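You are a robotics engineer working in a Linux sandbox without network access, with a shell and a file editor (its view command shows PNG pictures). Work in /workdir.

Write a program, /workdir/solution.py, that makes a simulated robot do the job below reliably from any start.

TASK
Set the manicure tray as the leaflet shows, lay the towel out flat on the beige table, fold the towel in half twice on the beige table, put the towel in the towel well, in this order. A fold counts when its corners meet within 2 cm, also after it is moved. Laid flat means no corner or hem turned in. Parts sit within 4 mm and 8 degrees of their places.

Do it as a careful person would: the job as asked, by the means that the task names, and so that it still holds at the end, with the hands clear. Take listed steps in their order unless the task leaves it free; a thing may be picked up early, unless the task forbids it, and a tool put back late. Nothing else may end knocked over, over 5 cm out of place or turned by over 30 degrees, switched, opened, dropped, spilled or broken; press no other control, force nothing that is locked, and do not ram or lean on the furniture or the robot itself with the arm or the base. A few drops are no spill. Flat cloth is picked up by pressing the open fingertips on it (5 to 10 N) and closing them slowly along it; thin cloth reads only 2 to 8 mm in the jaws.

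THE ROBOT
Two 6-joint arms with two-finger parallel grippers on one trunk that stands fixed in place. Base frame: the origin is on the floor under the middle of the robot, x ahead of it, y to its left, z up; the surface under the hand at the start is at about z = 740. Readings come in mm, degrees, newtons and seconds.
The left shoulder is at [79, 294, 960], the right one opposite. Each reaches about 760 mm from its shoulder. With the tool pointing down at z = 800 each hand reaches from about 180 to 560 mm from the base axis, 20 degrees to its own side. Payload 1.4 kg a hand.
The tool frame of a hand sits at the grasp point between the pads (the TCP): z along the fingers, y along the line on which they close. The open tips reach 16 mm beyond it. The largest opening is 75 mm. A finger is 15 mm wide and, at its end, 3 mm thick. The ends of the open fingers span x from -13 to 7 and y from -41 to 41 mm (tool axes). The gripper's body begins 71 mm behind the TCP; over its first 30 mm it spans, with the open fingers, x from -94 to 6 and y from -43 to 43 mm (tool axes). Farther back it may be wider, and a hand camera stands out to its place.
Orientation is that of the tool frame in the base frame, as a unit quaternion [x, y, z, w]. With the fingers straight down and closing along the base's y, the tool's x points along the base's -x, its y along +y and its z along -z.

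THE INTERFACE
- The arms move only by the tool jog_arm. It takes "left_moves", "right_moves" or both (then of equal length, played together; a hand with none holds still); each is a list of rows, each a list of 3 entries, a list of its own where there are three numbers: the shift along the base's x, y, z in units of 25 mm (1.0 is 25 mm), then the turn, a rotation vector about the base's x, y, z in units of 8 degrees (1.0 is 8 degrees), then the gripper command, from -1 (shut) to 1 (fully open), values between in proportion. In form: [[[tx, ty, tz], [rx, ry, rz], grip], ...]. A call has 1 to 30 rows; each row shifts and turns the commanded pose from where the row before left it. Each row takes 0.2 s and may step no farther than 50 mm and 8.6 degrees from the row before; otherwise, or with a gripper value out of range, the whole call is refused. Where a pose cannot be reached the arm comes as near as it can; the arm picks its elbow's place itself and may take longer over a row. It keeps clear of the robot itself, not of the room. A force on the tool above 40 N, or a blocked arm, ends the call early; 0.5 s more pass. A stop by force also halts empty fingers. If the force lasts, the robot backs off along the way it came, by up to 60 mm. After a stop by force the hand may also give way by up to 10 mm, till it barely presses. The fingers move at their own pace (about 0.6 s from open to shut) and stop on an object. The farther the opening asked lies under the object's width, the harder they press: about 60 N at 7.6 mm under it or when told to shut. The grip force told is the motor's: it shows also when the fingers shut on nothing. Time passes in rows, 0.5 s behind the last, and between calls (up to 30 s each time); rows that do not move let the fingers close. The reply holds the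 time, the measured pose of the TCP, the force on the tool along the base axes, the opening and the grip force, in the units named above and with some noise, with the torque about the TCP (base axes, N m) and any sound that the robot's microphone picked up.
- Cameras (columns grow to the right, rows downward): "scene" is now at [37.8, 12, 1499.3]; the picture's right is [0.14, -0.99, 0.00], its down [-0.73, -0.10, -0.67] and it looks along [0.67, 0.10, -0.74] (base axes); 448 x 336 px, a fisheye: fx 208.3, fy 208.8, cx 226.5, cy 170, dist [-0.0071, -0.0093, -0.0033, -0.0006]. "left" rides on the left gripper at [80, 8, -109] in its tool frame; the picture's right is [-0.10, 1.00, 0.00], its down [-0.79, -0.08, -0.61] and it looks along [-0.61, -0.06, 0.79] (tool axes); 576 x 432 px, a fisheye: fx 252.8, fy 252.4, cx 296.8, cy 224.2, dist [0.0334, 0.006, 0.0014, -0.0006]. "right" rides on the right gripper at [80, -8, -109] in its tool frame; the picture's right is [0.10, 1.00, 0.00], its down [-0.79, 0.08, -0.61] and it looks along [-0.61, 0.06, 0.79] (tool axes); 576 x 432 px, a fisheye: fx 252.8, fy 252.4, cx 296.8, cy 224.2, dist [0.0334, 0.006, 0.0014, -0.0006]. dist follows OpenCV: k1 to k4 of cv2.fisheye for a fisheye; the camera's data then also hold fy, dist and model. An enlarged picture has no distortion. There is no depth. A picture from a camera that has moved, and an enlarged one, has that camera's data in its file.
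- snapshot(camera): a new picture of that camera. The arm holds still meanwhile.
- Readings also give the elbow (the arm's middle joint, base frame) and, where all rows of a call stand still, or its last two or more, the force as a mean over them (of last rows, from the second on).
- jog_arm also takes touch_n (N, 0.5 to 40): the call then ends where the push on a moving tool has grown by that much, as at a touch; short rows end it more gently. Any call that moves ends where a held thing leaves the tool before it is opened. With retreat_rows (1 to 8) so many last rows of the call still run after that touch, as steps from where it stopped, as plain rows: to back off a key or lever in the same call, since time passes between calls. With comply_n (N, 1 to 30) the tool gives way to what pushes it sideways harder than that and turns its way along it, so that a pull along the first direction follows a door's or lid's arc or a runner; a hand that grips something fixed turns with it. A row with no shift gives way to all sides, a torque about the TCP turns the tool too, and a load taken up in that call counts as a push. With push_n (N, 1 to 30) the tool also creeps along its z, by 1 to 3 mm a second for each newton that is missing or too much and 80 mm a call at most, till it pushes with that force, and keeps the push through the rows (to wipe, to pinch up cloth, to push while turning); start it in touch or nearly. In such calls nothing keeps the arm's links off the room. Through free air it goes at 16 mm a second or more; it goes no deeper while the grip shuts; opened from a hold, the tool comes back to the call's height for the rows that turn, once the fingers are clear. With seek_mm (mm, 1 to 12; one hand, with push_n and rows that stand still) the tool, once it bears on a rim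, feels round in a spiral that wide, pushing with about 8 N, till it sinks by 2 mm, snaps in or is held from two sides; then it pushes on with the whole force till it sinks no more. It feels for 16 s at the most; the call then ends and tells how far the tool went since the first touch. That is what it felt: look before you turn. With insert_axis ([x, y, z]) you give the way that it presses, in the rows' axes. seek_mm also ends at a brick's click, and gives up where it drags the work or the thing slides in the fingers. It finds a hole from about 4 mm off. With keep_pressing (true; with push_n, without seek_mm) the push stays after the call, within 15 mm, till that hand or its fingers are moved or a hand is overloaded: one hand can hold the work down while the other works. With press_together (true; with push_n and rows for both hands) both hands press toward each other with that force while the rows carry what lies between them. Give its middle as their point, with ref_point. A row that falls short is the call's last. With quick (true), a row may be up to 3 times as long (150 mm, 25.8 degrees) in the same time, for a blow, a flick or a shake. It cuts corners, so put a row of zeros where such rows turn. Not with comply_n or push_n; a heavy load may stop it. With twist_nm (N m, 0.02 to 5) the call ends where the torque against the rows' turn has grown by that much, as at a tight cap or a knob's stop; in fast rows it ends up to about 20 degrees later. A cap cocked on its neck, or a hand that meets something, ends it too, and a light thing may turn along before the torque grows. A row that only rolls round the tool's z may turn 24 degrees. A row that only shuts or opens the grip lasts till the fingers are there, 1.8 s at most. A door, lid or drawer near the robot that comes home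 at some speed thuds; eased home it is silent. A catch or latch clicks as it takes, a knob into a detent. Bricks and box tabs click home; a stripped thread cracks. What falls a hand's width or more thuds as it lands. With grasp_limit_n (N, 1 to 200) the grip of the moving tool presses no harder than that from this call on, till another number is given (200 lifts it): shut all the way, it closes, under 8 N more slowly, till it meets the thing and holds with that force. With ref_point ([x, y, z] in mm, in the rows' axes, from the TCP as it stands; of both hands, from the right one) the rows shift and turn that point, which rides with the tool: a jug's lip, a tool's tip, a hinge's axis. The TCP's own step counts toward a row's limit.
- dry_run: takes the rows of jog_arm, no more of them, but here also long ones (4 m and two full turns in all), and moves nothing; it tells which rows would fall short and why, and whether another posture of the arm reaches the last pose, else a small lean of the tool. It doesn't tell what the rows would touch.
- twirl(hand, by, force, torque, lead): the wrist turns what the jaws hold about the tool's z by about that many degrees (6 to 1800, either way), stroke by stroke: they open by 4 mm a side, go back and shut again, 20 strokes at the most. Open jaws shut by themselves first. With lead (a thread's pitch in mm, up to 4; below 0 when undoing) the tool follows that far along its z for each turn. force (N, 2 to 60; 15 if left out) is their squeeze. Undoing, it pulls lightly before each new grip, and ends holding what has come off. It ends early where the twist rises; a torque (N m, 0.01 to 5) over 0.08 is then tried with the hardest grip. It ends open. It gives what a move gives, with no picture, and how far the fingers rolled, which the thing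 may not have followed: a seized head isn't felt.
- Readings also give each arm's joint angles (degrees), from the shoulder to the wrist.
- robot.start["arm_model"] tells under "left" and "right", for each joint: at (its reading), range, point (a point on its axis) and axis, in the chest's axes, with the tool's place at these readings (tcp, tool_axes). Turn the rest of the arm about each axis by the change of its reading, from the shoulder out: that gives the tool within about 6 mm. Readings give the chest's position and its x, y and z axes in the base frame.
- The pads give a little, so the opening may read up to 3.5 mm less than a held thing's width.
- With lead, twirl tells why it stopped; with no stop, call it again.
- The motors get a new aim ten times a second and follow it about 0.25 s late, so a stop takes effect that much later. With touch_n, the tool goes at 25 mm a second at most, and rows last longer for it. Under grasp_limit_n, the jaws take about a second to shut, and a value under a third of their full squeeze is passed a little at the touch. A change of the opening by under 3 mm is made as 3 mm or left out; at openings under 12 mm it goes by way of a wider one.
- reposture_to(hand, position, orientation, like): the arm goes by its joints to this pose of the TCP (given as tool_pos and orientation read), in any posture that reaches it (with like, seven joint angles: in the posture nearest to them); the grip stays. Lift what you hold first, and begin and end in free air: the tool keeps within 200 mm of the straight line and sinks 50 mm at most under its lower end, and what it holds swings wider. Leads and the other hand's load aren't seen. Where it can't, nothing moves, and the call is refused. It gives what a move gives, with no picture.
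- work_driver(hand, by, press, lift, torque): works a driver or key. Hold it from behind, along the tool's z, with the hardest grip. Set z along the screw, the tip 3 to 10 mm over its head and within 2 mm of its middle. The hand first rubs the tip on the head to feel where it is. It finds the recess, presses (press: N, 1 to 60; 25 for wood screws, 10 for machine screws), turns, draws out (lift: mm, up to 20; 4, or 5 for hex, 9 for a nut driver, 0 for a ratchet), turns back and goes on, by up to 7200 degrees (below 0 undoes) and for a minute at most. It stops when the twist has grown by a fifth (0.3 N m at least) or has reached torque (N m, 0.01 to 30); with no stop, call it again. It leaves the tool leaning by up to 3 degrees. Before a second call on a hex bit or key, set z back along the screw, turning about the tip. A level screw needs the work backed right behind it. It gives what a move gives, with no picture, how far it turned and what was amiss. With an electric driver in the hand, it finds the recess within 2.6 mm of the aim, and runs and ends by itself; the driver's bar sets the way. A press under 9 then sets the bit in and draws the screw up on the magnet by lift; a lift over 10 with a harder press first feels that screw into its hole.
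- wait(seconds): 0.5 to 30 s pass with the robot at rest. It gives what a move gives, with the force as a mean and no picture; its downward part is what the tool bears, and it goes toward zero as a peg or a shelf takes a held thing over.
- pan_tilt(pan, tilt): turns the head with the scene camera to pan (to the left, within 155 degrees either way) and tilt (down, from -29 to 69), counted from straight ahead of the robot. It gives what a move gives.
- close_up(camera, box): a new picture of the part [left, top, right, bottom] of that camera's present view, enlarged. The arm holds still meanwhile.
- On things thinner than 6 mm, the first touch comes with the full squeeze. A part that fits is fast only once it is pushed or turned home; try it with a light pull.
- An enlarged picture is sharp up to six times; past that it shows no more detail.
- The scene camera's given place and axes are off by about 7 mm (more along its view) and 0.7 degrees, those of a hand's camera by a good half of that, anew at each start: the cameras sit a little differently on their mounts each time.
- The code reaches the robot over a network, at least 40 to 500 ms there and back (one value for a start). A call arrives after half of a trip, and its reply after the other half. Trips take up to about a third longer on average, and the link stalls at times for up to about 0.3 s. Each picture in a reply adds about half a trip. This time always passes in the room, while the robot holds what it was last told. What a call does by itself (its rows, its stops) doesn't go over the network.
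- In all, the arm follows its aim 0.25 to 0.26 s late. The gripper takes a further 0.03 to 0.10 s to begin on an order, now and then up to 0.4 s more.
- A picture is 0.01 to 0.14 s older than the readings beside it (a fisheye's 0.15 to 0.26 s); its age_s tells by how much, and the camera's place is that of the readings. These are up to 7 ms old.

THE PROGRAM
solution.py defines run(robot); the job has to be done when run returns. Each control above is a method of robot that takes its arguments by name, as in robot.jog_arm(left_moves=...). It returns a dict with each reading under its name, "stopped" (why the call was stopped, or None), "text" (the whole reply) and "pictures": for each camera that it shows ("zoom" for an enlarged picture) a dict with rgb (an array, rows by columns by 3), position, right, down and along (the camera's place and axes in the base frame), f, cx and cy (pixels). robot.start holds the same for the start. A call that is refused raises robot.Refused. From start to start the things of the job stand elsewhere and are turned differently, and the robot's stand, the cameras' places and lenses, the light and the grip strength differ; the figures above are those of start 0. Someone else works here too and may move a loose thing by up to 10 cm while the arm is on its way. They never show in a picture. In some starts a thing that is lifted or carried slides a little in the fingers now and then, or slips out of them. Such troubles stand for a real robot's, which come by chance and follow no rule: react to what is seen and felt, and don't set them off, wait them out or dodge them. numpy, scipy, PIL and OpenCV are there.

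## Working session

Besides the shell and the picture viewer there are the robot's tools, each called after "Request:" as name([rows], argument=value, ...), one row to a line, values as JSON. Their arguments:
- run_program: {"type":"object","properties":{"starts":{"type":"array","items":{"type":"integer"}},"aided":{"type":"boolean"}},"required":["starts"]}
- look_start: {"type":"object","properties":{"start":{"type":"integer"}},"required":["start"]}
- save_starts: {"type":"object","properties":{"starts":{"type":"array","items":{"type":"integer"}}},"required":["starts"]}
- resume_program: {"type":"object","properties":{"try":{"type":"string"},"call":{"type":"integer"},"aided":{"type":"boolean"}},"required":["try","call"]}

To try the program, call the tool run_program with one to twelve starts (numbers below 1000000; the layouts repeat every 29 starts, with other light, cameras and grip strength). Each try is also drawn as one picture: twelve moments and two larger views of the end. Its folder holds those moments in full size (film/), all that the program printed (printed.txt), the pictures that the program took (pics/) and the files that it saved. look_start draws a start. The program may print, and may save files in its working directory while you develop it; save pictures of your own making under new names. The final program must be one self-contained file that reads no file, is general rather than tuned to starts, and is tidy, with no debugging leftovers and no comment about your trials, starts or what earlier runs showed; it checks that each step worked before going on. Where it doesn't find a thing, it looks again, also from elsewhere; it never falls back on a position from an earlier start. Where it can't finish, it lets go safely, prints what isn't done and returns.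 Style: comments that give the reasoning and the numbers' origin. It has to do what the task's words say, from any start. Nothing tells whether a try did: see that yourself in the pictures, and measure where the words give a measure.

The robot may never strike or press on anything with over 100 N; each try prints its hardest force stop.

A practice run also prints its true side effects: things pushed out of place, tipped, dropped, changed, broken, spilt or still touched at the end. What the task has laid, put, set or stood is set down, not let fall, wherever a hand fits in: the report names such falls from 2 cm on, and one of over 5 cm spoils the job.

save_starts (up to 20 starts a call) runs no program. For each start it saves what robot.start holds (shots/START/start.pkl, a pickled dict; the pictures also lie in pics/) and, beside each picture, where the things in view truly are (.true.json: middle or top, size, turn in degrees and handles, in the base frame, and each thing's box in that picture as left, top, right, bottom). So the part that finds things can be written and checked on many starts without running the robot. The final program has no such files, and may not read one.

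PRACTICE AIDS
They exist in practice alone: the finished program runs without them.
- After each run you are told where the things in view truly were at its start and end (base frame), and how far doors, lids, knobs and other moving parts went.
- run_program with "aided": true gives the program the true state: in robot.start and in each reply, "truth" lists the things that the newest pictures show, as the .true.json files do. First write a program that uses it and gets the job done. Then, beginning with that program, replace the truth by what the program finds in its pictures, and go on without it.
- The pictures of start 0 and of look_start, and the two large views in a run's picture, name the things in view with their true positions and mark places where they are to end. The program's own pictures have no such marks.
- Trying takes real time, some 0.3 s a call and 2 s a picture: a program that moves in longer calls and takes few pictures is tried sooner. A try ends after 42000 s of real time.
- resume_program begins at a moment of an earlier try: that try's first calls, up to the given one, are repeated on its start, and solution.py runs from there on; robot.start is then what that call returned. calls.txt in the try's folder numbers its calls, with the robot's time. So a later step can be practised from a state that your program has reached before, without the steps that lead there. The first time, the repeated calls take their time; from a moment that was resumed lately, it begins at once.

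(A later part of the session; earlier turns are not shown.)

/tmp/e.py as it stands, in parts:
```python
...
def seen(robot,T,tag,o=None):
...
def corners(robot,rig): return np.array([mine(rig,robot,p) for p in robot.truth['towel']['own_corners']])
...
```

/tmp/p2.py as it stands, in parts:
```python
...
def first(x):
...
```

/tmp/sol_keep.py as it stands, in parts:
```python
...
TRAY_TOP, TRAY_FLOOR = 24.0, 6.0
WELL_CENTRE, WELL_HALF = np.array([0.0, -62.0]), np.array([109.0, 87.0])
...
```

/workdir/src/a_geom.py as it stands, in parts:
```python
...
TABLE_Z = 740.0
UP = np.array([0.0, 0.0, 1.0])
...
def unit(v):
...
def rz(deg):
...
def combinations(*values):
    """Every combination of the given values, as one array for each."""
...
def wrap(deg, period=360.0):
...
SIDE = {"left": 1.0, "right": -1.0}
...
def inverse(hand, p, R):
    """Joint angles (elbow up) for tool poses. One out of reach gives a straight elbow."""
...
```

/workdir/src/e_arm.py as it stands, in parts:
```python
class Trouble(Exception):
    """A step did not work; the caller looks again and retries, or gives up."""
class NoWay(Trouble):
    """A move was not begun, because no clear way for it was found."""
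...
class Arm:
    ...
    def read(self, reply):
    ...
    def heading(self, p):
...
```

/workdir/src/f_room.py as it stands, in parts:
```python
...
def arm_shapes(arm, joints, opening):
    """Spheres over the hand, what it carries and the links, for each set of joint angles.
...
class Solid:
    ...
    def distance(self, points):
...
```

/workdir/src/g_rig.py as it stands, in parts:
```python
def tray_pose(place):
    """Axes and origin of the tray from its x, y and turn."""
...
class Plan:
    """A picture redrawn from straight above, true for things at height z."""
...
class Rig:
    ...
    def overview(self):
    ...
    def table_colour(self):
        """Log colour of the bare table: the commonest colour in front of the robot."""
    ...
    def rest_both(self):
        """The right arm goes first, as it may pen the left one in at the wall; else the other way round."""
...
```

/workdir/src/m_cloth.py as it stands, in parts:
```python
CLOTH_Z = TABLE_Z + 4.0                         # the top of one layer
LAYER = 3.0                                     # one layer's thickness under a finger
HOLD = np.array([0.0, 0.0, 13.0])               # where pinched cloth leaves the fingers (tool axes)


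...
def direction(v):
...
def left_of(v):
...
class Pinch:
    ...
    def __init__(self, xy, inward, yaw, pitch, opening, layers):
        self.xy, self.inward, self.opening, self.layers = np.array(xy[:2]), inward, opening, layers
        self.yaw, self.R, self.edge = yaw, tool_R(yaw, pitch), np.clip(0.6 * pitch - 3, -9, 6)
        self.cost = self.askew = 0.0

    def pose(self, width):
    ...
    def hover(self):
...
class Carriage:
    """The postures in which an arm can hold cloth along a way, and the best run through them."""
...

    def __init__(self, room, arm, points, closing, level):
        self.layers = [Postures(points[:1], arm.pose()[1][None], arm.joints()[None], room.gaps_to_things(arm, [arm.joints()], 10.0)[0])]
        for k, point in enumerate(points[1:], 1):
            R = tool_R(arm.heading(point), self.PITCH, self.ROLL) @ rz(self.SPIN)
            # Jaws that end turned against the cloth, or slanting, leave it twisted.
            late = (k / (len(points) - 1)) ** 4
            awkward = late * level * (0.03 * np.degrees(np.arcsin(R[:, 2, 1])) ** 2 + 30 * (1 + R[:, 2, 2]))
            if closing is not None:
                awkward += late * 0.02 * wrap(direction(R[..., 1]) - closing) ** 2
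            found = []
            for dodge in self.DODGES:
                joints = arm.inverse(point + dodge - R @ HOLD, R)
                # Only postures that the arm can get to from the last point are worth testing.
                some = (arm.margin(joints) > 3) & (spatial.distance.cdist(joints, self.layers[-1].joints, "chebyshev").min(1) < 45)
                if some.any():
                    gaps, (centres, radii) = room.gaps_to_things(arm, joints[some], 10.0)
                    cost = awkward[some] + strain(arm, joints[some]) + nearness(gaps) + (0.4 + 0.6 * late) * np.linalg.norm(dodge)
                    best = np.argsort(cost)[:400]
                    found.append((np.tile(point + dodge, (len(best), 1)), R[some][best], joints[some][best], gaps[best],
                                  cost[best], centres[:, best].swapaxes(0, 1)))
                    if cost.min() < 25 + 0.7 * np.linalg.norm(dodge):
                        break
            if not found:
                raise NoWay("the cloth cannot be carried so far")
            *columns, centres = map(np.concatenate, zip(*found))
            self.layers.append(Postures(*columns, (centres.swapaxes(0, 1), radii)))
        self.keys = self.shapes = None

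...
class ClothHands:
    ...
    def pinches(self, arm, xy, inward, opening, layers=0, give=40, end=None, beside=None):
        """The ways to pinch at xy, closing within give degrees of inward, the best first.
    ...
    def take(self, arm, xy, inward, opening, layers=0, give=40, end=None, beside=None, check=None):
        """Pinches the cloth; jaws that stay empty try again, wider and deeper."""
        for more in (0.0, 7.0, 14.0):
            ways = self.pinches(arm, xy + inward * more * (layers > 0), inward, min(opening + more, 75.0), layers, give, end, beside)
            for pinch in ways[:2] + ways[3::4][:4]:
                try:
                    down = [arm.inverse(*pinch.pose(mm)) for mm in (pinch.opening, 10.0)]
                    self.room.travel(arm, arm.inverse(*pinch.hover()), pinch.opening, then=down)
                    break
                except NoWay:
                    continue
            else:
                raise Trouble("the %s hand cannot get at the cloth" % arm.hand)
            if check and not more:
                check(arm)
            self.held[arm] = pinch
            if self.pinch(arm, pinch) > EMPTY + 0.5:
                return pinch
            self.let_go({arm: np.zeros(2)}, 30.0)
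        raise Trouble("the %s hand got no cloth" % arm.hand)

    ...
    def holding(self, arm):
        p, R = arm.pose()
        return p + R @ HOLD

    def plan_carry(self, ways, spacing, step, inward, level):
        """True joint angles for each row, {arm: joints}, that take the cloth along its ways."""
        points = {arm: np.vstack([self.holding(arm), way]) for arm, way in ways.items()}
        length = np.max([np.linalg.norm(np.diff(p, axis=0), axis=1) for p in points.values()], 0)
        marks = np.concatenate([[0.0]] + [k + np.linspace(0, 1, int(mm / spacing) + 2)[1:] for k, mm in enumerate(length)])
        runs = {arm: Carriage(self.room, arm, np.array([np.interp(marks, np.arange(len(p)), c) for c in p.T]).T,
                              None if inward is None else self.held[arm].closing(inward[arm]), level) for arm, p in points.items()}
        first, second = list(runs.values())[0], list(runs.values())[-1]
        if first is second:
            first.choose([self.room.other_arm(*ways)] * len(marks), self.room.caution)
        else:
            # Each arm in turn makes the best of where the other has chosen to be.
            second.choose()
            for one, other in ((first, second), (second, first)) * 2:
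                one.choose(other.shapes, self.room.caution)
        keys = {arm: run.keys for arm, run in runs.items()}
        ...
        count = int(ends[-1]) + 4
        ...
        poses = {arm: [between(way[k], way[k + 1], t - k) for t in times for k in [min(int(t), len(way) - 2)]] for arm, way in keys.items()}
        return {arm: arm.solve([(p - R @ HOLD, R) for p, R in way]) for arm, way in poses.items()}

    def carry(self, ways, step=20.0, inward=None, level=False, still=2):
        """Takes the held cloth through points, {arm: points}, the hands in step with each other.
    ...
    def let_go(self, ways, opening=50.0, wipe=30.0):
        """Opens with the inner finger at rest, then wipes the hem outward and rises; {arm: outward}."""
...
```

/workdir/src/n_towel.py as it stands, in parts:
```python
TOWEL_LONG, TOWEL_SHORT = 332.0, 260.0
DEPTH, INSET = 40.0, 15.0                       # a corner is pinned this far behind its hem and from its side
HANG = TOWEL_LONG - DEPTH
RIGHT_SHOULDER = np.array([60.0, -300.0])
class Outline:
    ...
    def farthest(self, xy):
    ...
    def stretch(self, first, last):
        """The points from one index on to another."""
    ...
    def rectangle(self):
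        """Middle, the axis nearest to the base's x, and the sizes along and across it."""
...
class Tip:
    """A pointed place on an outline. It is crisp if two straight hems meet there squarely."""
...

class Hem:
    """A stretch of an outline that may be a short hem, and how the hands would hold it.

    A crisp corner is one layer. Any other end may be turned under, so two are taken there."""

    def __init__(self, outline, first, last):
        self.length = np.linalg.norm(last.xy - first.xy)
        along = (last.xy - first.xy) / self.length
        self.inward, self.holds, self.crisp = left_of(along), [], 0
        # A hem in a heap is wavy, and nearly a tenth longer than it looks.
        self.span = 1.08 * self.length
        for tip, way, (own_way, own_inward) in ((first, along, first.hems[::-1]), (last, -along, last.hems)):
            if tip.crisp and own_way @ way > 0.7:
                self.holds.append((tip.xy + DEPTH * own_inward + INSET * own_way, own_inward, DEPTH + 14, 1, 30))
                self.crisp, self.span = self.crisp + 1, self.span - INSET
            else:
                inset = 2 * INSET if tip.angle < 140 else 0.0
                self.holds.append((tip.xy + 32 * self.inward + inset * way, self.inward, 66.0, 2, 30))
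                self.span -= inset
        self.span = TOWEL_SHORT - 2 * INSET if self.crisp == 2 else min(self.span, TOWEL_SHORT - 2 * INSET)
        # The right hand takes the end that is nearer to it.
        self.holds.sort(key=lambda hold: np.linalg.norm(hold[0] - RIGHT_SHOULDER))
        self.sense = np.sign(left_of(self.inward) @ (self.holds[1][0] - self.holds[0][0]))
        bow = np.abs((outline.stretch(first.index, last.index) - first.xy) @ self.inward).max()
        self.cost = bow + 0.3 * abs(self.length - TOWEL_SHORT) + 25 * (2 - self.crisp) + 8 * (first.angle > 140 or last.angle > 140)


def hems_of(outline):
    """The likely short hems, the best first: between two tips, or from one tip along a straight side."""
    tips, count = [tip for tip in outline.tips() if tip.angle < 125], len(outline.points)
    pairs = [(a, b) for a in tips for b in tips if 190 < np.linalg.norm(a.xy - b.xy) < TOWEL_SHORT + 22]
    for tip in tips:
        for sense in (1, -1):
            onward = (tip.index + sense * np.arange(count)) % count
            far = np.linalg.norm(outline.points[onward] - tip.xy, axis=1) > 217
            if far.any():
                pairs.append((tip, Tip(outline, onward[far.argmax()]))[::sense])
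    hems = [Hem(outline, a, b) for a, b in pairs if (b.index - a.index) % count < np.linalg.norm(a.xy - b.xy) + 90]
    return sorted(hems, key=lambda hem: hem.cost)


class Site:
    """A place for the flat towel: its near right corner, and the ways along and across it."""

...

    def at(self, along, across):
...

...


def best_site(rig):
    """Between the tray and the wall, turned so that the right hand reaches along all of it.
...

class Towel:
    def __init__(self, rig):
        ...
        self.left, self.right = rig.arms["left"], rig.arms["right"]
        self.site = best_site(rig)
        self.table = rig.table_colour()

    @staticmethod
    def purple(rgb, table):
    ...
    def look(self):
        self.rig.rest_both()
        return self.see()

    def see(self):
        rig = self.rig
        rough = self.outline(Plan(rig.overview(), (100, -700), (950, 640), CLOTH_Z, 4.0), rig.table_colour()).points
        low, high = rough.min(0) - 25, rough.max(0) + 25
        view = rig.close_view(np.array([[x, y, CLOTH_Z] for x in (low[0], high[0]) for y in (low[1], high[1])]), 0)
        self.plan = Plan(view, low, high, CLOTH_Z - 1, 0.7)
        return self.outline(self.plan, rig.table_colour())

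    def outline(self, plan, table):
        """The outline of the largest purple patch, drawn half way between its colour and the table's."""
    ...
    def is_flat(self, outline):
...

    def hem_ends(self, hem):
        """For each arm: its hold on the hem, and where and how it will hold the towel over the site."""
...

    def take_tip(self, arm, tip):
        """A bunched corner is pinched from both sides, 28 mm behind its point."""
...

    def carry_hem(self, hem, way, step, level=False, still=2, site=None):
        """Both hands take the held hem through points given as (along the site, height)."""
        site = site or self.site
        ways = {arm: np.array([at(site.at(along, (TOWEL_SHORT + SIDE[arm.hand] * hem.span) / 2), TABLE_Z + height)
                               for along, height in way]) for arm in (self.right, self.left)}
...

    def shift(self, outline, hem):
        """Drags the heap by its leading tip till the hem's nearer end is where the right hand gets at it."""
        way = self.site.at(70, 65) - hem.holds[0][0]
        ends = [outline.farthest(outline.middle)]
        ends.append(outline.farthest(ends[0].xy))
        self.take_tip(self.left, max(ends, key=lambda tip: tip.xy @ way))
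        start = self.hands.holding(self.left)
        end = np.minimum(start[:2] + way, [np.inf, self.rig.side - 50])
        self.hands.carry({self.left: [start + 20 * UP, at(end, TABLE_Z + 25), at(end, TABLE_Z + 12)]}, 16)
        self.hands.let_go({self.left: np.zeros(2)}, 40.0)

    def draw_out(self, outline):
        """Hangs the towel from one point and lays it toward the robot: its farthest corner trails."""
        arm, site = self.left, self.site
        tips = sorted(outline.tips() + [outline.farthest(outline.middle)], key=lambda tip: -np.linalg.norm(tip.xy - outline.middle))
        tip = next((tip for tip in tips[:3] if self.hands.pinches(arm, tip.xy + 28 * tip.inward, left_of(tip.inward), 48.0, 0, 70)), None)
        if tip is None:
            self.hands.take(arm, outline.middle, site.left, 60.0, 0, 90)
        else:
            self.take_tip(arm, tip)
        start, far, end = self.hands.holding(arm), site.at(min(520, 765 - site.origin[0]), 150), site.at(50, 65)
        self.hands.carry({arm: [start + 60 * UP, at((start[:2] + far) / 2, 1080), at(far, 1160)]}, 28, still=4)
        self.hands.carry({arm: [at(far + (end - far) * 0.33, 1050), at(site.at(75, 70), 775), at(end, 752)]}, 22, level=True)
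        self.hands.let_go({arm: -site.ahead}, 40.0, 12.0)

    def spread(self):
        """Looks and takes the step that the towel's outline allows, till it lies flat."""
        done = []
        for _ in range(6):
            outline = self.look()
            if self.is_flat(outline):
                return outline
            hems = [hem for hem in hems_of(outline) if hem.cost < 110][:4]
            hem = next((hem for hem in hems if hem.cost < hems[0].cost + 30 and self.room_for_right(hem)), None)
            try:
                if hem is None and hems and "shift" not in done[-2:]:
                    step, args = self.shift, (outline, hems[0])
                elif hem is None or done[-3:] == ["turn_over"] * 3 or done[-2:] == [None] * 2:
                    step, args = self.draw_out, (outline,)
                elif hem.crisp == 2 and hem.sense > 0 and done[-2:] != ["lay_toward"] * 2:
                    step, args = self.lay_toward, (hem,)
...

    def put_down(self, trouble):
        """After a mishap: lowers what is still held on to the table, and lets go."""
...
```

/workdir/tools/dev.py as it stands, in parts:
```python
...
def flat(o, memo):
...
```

View /workdir/v/m.png

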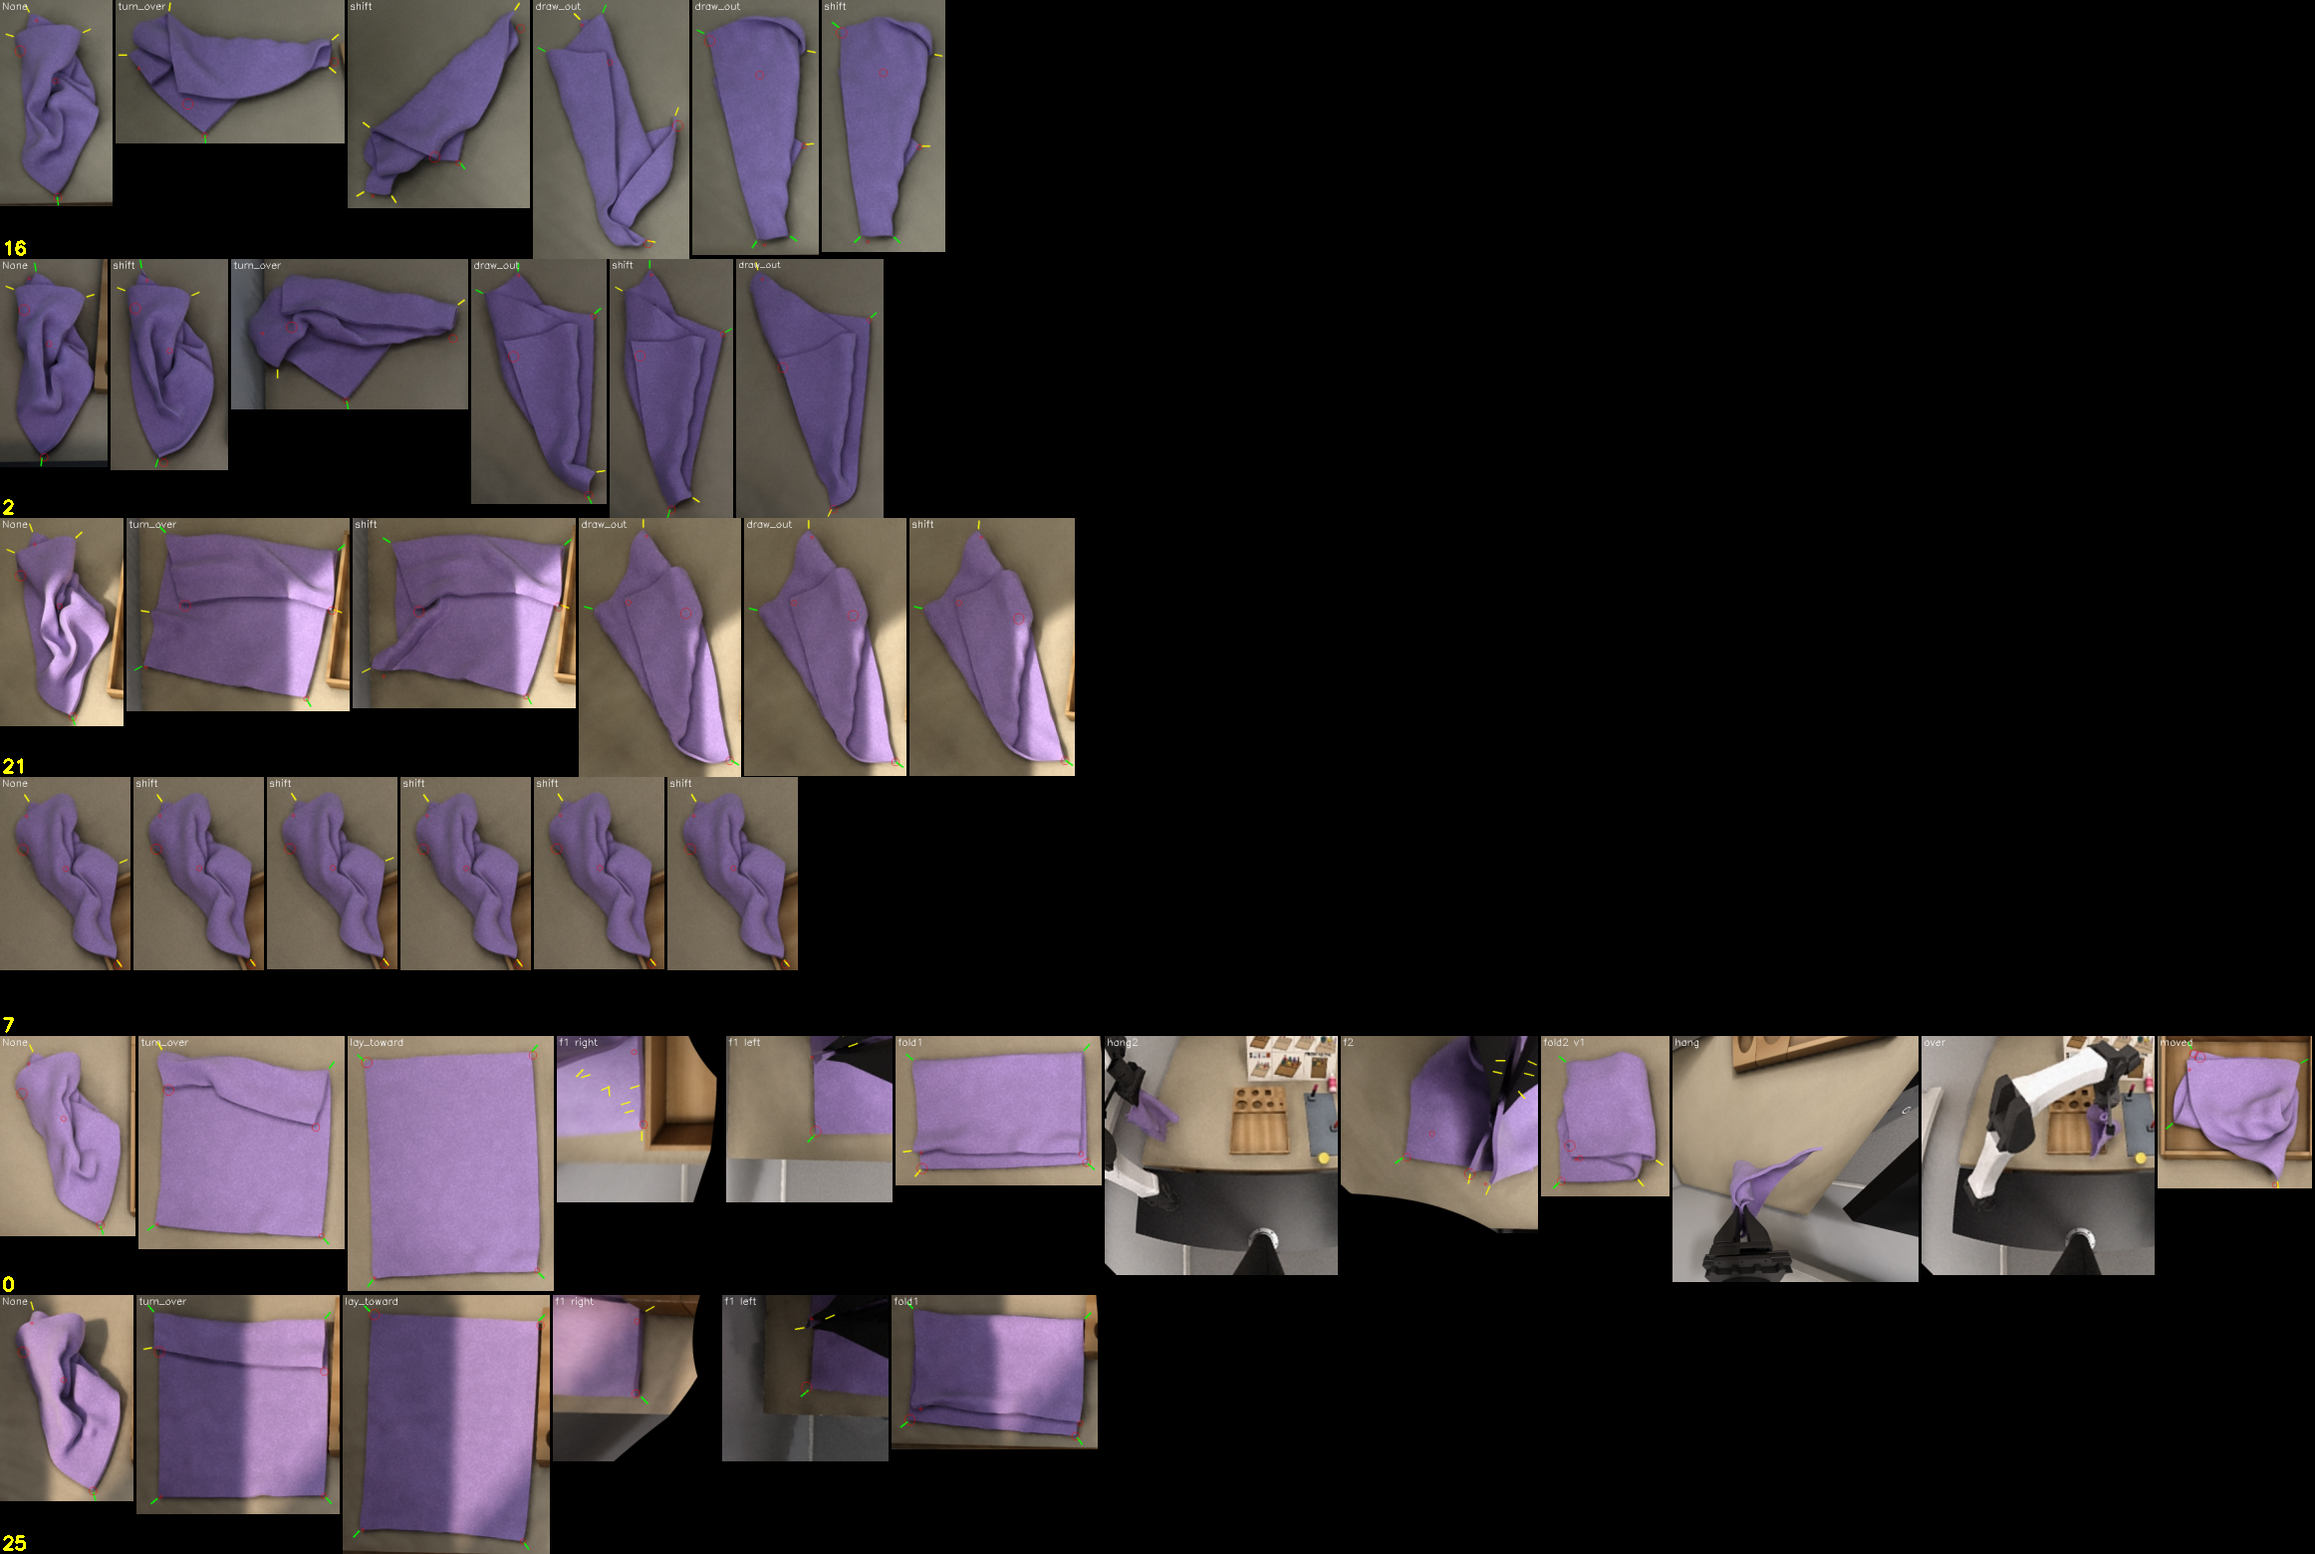

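```bash
cd /workdir && cp -r src /tmp/src_028 && python - <<'E'
s=open('src/n_towel.py').read()
a=s.index("class Hem:"); b=s.index("class Site:")
s=s[:a]+'''class Hem:
    """A stretch of an outline that may be a hem, and the ways to hold each of its ends.

    A crisp corner or a straight side is one layer. Any other place may be turned under, so two
    are taken there. A hold is (inset from the end, place, inward, opening, layers, give)."""

    def __init__(self, outline, first, last):
        self.length = np.linalg.norm(last.xy - first.xy)
        along = (last.xy - first.xy) / self.length
        self.inward, self.ends, corners = left_of(along), [], []
        bow = np.abs((outline.stretch(first.index, last.index) - first.xy) @ self.inward).max()
        for tip, way, (own_way, own_inward) in ((first, along, first.hems[::-1]), (last, -along, last.hems)):
            corners.append(tip.crisp and own_way @ way > 0.7)
            if corners[-1]:
                holds = [(mm, tip.xy + DEPTH * own_inward + mm * own_way, own_inward, DEPTH + 14, 1, 30) for mm in (INSET, 30, 48)]
            elif tip.angle < 140:
                crosswise = left_of(tip.inward) * np.sign(left_of(tip.inward) @ self.inward)
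                holds = [(30, tip.xy + 30 * self.inward + 30 * way, self.inward, 64.0, 2, 30)]
                holds += [(mm, tip.xy + mm * tip.inward, crosswise, 48.0, 0, 90) for mm in (28, 50)]
            else:
                depth, layers = (DEPTH, 1) if bow < 7 else (27, 2)
                holds = [(mm, tip.xy + depth * self.inward + mm * way, self.inward, 56.0, layers, 30) for mm in (0, 25)]
            self.ends.append(holds)
        # The right hand takes the end that is nearer to it.
        self.sense = 1
        if np.linalg.norm(first.xy - RIGHT_SHOULDER) > np.linalg.norm(last.xy - RIGHT_SHOULDER):
            self.ends, corners, self.sense = self.ends[::-1], corners[::-1], -1
        self.sense, self.crisp = -self.sense, sum(corners)
        self.whole = self.crisp == 2 and self.length > TOWEL_SHORT - 28
        # A wavy hem is up to a twelfth longer than it looks. Cloth that is left over hangs beyond the end that is no corner.
        self.cloth = TOWEL_SHORT + 4 if self.whole else min(self.length * (1 + min(bow, 12) / 150), TOWEL_SHORT)
        self.start = (TOWEL_SHORT - self.cloth) * (1 - corners[0] + corners[1]) / 2
        self.cost = bow + 0.2 * abs(self.length - TOWEL_SHORT) + 30 * (2 - self.crisp)
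        self.holds = self.across = self.beside = None


def hems_of(outline):
    """The likely hems, the best first: between two tips, or from one tip along a side.

    A side is followed for as long as it is straight. In a heap it is followed for 195 mm:
    that is well short of the hem's other corner, where the next hem lies beneath."""
    tips, count = [tip for tip in outline.tips() if tip.angle < 125], len(outline.points)
    pairs = [(a, b) for a in tips for b in tips
             if 150 < np.linalg.norm(a.xy - b.xy) < TOWEL_SHORT + (22 if a.crisp and b.crisp else -25)]
    for tip in tips:
        for sense in (1, -1):
            onward = (tip.index + sense * np.arange(count // 2)) % count
            side = outline.points[onward] - tip.xy
            far = np.maximum.accumulate(np.linalg.norm(side, axis=1))
            straight = [k for k in range(115, 246, 10) if tip.crisp and k < len(side)
                        and np.abs(side[:k] @ left_of(unit(side[k]))).max() < 6]
            for k in {k - 15 for k in straight[-1:]} | {(far > 195).argmax()} - {0}:
                pairs.append((tip, Tip(outline, onward[k]))[::sense])
    hems = [Hem(outline, a, b) for a, b in pairs if (b.index - a.index) % count < np.linalg.norm(a.xy - b.xy) + 90]
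    return sorted(hems, key=lambda hem: hem.cost)


'''+s[b:]
a=s.index("def best_site"); b=s.index("class Towel:")
s=s[:a]+'''def best_site(rig, length, side=0):
    """A site between the tray and the wall, turned so that the right hand reaches along all of it, and its cost.

    That hand gets 740 mm from its shoulder in the air, and 650 mm on the table. With side, 1 or -1,
    there must also be room to pinch the left or the right edge from outside, near the front."""
    x, y, turn = combinations(np.arange(230, 345, 5.0), np.arange(0, 340, 4.0), np.arange(-20, 11 if side else 5, 2.5))
    axes, origin = rz(turn), np.c_[x, y, np.full(len(x), CLOTH_Z)]

    def place(along, across):
        return origin + along * axes[..., 0] + across * axes[..., 1]

    def free(points):
        return np.min([solid.distance(points) for name, solid in rig.room.solids.items() if name != "wall"], 0)

    border = np.array([place(u, 0) for u in range(0, length + 1, 30)] + [place(u, v) for u in (0, length) for v in range(0, 261, 52)])
    things, front, wall = free(border).min(0), border[..., 0].min(0) - rig.front, rig.side - border[..., 1].max(0)
    short = [(740 - np.linalg.norm(place(length, INSET)[:, :2] - RIGHT_SHOULDER, axis=1), 1.0), (things - 30, 0.4), (front - 28, 0.5),
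             (630 - np.linalg.norm(place(DEPTH, INSET)[:, :2] - RIGHT_SHOULDER, axis=1), 2.0), (wall - 55, 0.3),
             (things - 10, 5.0), (front - 12, 5.0), (wall - 10, 5.0), (x - 245, 0.3)]
    if side:
        pinch = rig.side - place(60, TOWEL_SHORT)[:, 1] if side > 0 else free(place(60, 0))
        short += [(pinch - 45, 3.0), (pinch - 65, 0.4), (things - 45, 0.2)]
    cost = 0.2 * np.abs(turn) + 0.01 * (x + y) - sum(weight * np.minimum(room, 0) for room, weight in short)
    return Site(origin[cost.argmin(), :2], axes[cost.argmin(), :2, 0]), cost.min()


'''+s[b:]
s=s.replace('''        self.site = best_site(rig)
        self.table = rig.table_colour()
''','''        self.site = best_site(rig, 360)[0]
        self.patch = None
''')
s=s.replace('''        self.rig.rest_both()
        return self.see()

    def see(self):
        rig = self.rig
        rough = self.outline(Plan(rig.overview(), (100, -700), (950, 640), CLOTH_Z, 4.0), rig.table_colour()).points
''','''        self.rig.rest_both()
        return self.see()

    def rough_plan(self):
        return Plan(self.rig.overview(), (100, -700), (950, 640), CLOTH_Z, 4.0)

    def see(self):
        rig, plan = self.rig, self.rough_plan()
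        self.patch = self.purple(plan.rgb, rig.table_colour()) > 0.25
        rough = self.outline(plan, rig.table_colour()).points
''')
s=s.replace('''    def outline(self, plan, table):''','''    def still_there(self):
        """Raises if over 15 square cm of purple now show more than 16 mm from where it was seen."""
        now = self.purple(self.rough_plan().rgb, self.rig.table_colour()) > 0.4
        if (ndimage.binary_opening(now, iterations=2) & ~ndimage.binary_dilation(self.patch, iterations=4)).sum() > 95:
            raise Trouble("the towel has been moved")

    def outline(self, plan, table):''')
a=s.index("    def hem_ends"); b=s.index("    def take_tip")
s=s[:a]+'''    def plan_hem(self, hem, site=None):
        """Picks a hold for each hand such that both fit at once; tells whether there is such a pair."""
        site, hands = site or self.site, self.hands
        goals = [(site.at(150, across), hem.sense * site.ahead) for across in (INSET, TOWEL_SHORT - INSET)]
        best = np.inf
        for right_inset, *right in hem.ends[0]:
            for pinch in hands.pinches(self.right, *right, goals[0])[:18:3]:
                joints = [self.right.inverse(*pose) for pose in (pinch.hover(), pinch.pose(10.0))]
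                centres, radii = arm_shapes(self.right, joints, pinch.opening)
                shapes = np.hstack(centres.swapaxes(0, 1)), np.tile(radii + 6, 2)
                for left_inset, *left in hem.ends[1]:
                    # Each mm of cloth that hangs beyond a hand counts like one of crowding.
                    cost = pinch.cost + 2 * (right_inset + left_inset)
                    ways = hands.pinches(self.left, *left, goals[1], shapes) if cost + 8 < best else []
                    if ways and cost + ways[0].cost < best:
                        best, hem.beside = cost + ways[0].cost, shapes
                        hem.holds = {self.right: (*right, goals[0]), self.left: (*left, goals[1])}
                        hem.across = {self.right: hem.start + right_inset, self.left: hem.start + hem.cloth - left_inset}
        return best < np.inf

    def take_hem(self, hem):
        self.hands.take(self.left, *hem.holds[self.left], hem.beside, self.still_there)
        self.hands.take(self.right, *hem.holds[self.right], None, self.still_there)
        self.hands.carry({arm: [self.hands.holding(arm) + 60 * UP] for arm in hem.holds}, 22)

'''+s[b:]
a=s.index("    def take_tip"); b=s.index("    def carry_hem")
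s=s[:a]+'''    def tip_hold(self, tip, depths=(28, 45, 65)):
        """How the left hand can take a tip, or None: a crisp one along its middle line, a bunched one from both sides."""
        holds = [(tip.xy + 50 * tip.inward, tip.inward, 60.0, 1, 30)] * tip.crisp
        holds += [(tip.xy + depth * tip.inward, left_of(tip.inward), 48.0, 0, 70) for depth in depths]
        return next((hold for hold in holds if self.hands.pinches(self.left, *hold)), None)

'''+s[b:]
s=s.replace("site.at(along, (TOWEL_SHORT + SIDE[arm.hand] * hem.span) / 2)","site.at(along, hem.across[arm])")
a=s.index("    def shift"); b=s.index("    def put_down")
s=s[:a]+'''    def shift(self, outline, hem):
        """Drags the towel by a leading tip till the hem's nearer end is where the right hand gets at it.

        If no such tip can be taken, as when it lies on the tray, the other end pulls it clear first."""
        arm, way = self.left, self.site.at(70, 65) - hem.ends[0][0][1]
        ends = [outline.farthest(outline.middle)]
        ends.append(outline.farthest(ends[0].xy))
        leading = [tip for tip in outline.tips() + ends if tip.inward @ unit(way) < -0.2]
        holds = [(self.tip_hold(tip), way) for tip in sorted(leading, key=lambda tip: tip.inward @ unit(way) - tip.crisp)[:3]]
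        holds += [(self.tip_hold(tip), 70 * unit(self.site.left - tip.inward)) for tip in sorted(ends, key=lambda tip: -tip.xy[1])]
        hold, way = next((pair for pair in holds if pair[0]), (None, None))
        if hold is None:
            raise NoWay("the left hand cannot get at the towel")
        self.hands.take(arm, *hold, check=self.still_there)
        start = self.hands.holding(arm)
        end = np.clip(start[:2] + way, [self.rig.front + 55, -np.inf], [np.inf, self.rig.side - 50])
        self.hands.carry({arm: [start + 20 * UP, at(end, TABLE_Z + 25), at(end, TABLE_Z + 18)]}, 16, {arm: hold[1]})
        self.hands.let_go({arm: -hold[1] * hold[3]}, 50.0 if hold[3] else 40.0, 0.0)

    def draw_out(self, outline, turn):
        """Hangs the towel from one point and lays it toward the robot: its farthest corner trails.

        Each turn takes another tip, so that the same heap does not come back."""
        arm, site = self.left, self.site
        tips = sorted(outline.tips() + [outline.farthest(outline.middle)],
                      key=lambda tip: -np.linalg.norm(tip.xy - outline.middle) - 200 * tip.crisp)
        holds = [hold for hold in map(self.tip_hold, tips[:4]) if hold] + [(outline.middle, site.left, 60.0, 0, 90)]
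        self.hands.take(arm, *holds[turn % len(holds)], check=self.still_there)
        start, far, end = self.hands.holding(arm), site.at(min(520, 765 - site.origin[0]), 150), site.at(50, 65)
        self.hands.carry({arm: [start + 60 * UP, at((start[:2] + far) / 2, 1080), at(far, 1160)]}, 28, still=4)
        self.hands.carry({arm: [at(far + (end - far) * 0.33, 1050), at(site.at(75, 70), 775), at(end, 758)]}, 22, level=True)
        self.hands.let_go({arm: -site.ahead}, 40.0, 12.0)

    def next_step(self, outline, done):
        """What the towel's outline allows next, and with what; done are the steps so far, None for a failed one."""
        hems = [hem for hem in hems_of(outline) if hem.cost < 120][:6]
        stuck = done[-2:] == [None] * 2 or done[-4:] == [self.turn_over] * 4
        # A far better hem that is out of reach is worth dragging the towel for, twice at most.
        patient = self.shift not in done[-2:-1]
        for hem in hems * (not stuck):
            if hem.cost > hems[0].cost + 22 and patient:
                break
            if self.plan_hem(hem):
                ready = hem.whole and hem.sense > 0 and done[-2:] != [self.lay_toward] * 2
                return self.lay_toward if ready else self.turn_over, (hem,)
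        if hems and patient and not stuck:
            return self.shift, (outline, hems[0])
        return self.draw_out, (outline, done.count(self.draw_out) + done.count(None) // 3)

    def spread(self):
        """Looks and takes the step that the towel's outline allows, till it lies flat."""
        done = []
        for _ in range(16):
            outline = self.look()
            if self.is_flat(outline):
                return outline
            step, arguments = self.next_step(outline, done)
            try:
                self.last = step.__name__
                step(*arguments)
                done.append(step)
            except Trouble as trouble:
                done.append(None)
                self.put_down(trouble)
        raise Trouble("the towel would not lie flat")

'''+s[b:]
open('src/n_towel.py','w').write(s)

s=open('src/m_cloth.py').read()
s=s.replace('HOLD = np.array([0.0, 0.0, 13.0])               # where pinched cloth leaves the fingers (tool axes)\n','')
s=s.replace("        self.cost = self.askew = 0.0\n","        self.hold = np.array([self.edge, 0.0, 13.0])        # where the cloth leaves the fingers (tool axes)\n        self.cost = self.askew = 0.0\n")
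s=s.replace("def __init__(self, room, arm, points, closing, level):","def __init__(self, room, arm, hold, points, closing, level):")
s=s.replace("point + dodge - R @ HOLD","point + dodge - R @ hold").replace("return p + R @ HOLD","return p + R @ self.held[arm].hold")
s=s.replace("Carriage(self.room, arm, np.array(","Carriage(self.room, arm, self.held[arm].hold, np.array(").replace("(p - R @ HOLD, R)","(p - R @ self.held[arm].hold, R)")
s=s.replace("check(arm)","check()")
open('src/m_cloth.py','w').write(s)
E
cat > src/o_fold.py <<'E'


class Folding:
    """Folds the flat towel twice and puts it in the well.

    Each flap is let go a little above the layer under it: there the pinched loop springs
    open freely, while on the cloth it would stay as a wave or drag that layer along."""

    def __init__(self, towel):
        self.towel, self.rig, self.hands, self.arm = towel, towel.rig, towel.hands, towel.left
        R, p = tray_pose(self.rig.tray)
        self.well, self.to_holes = (p + R @ at(WELL_CENTRE, 0))[:2], R[:2, 1]
        # The second fold starts at the left edge (side 1) or at the right one, and leaves its spine on that side.
        # The spine leads into the well, and the wrist turns it there by about 105 degrees at most.
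        sites = []
        for side in (1, -1):
            site, cost = best_site(self.rig, 210, side)
            turn = wrap(direction(self.to_holes) - direction(side * site.left)) - self.arm.heading(self.well)
            sites.append((cost + 40 * (abs(turn) > 105), side, site))
        _, self.side, self.site = min(sites, key=lambda choice: choice[0])

    def packet(self, outline):
        """The middle of the folded towel, the way ahead along it, and its length and width."""
        middle, ahead, sizes = outline.rectangle()
        return middle, ahead, *sizes

    def check(self, outline, low, high, trouble):
        """A corner that misses its mate by more than 2 cm makes the outline larger or less square than this."""
        sizes = outline.rectangle()[2]
        if (sizes < low).any() or (sizes > high).any() or outline.area < 0.88 * sizes.prod():
            raise Trouble(trouble)
        return outline

    def first_fold(self, outline):
        """Hangs the towel from its near hem, lays its lower half down, and brings the held hem back to the free one."""
        towel, site = self.towel, self.site
        hems = sorted((hem for hem in hems_of(outline) if hem.whole), key=lambda hem: hem.ends[0][0][1] @ site.ahead)
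        if not hems or not towel.plan_hem(hems[0], site):
            raise Trouble("the hands cannot get at the near hem")
        hem = hems[0]
        towel.take_hem(hem)
        towel.carry_hem(hem, [(40, HANG + 45), (-10, HANG + 45)], 24, still=4, site=site)
        # The way goes a little too far at first, so that the free hem is drawn out flat.
        towel.carry_hem(hem, [(0, HANG + 10), (120, HANG - 45), (225, 122), (205, 132)], 14, True, site=site)
        tips = [tip.xy for tip in towel.see().tips() if tip.crisp]
        right, left = (min(tips, key=lambda xy: np.linalg.norm(xy - site.at(15, across)), default=site.origin) for across in (0, TOWEL_SHORT))
        if abs(np.linalg.norm(left - right) - TOWEL_SHORT) > 20:
            raise Trouble("the free hem has not come down flat")
        across = unit(left - right)
        # In the second fold the inner layer needs 20 mm less cloth, so it is laid toward the side that stays.
        landed = Site((right + left - across * TOWEL_SHORT) / 2 - self.side * INNER_SHIFT * across, -left_of(across))
        towel.carry_hem(hem, [(166, 130), (104, 86), (DEPTH - 6, 34)], 10, True, site=landed)
        self.hands.let_go({arm: -landed.ahead for arm in hem.holds}, 50.0, 0.0)
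        return self.check(towel.look(), (160, 255), (186, 286), "the first fold is not true")

    def second_fold(self, outline):
        """Takes both layers at a side edge, near their corners, and lays them over on the other edge."""
        middle, ahead, (length, width) = outline.rectangle()
        outward, depth = self.side * left_of(ahead), DEPTH + 4
        near, reach = middle + (38 - length / 2) * ahead, width / 2 - depth
        self.hands.take(self.arm, near + reach * outward, -outward, depth + 14, 2, 20, check=self.towel.still_there)
        # Up and down at about 45 degrees the flap hangs slack and pulls at nothing. The tube of
        # the first fold turns the flap by a few degrees, which the 8 mm toward the robot make up for.
        way = [(0.8 * reach, 0, 30), (0, -4, reach + 14), (-0.55 * reach, -6, 0.45 * reach + 30), (3 - reach, -8, 44)]
        self.hands.carry({self.arm: [at(near + s * outward + k * ahead, TABLE_Z + z) for s, k, z in way]}, 10, {self.arm: -outward}, True)
        self.hands.let_go({self.arm: -outward}, 50.0, 0.0)
        return self.check(self.towel.look(), (160, 122), (198, 158), "the second fold is not true")

    def put_in_well(self, outline):
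        """Carries the towel by its spine, which holds all layers, and draws it in over a rim so that they all trail."""
        arm, hands, floor = self.arm, self.hands, TABLE_Z + TRAY_FLOOR
        middle, ahead, (_, width) = outline.rectangle()
        spine = self.side * left_of(ahead)
        hold, hang = width / 2 - 42, width - 42
        hands.take(arm, middle + hold * spine, -spine, 54.0, 4, 10, (self.well, -self.to_holes), check=self.towel.still_there)
        over = middle + (hold - 0.6 * hang) * spine
        hands.carry({arm: [at(middle + (hold - 10) * spine, TABLE_Z + 50), at(over, TABLE_Z + hang + 15), at(over, 1010)]}, 14, {arm: -spine}, True)
        for lead in (self.to_holes, -self.to_holes):
            way = [at(self.well + (hold + s) * lead, z) for s, z in
                   ((-170, 1000), (-170, floor + hang + 50), (-110, floor + 112), (-50, floor + 70), (0, floor + 36))]
            try:
                hands.carry({arm: way}, 12, {arm: -lead}, True, aligned=True)
                break
            except NoWay:
                continue
        else:
            hands.carry({arm: [at(over, TABLE_Z + hang + 50), at(middle + (hold + 40) * spine, TABLE_Z + 36)]}, 12, {arm: -spine}, True)
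            hands.let_go({arm: spine}, 40.0, 0.0)
            raise Trouble("the hand finds no way into the well")
        hands.let_go({arm: lead}, 44.0, 0.0)
        return self.towel.look()


INNER_SHIFT = 11.0
E
```

```text
(no output)
```

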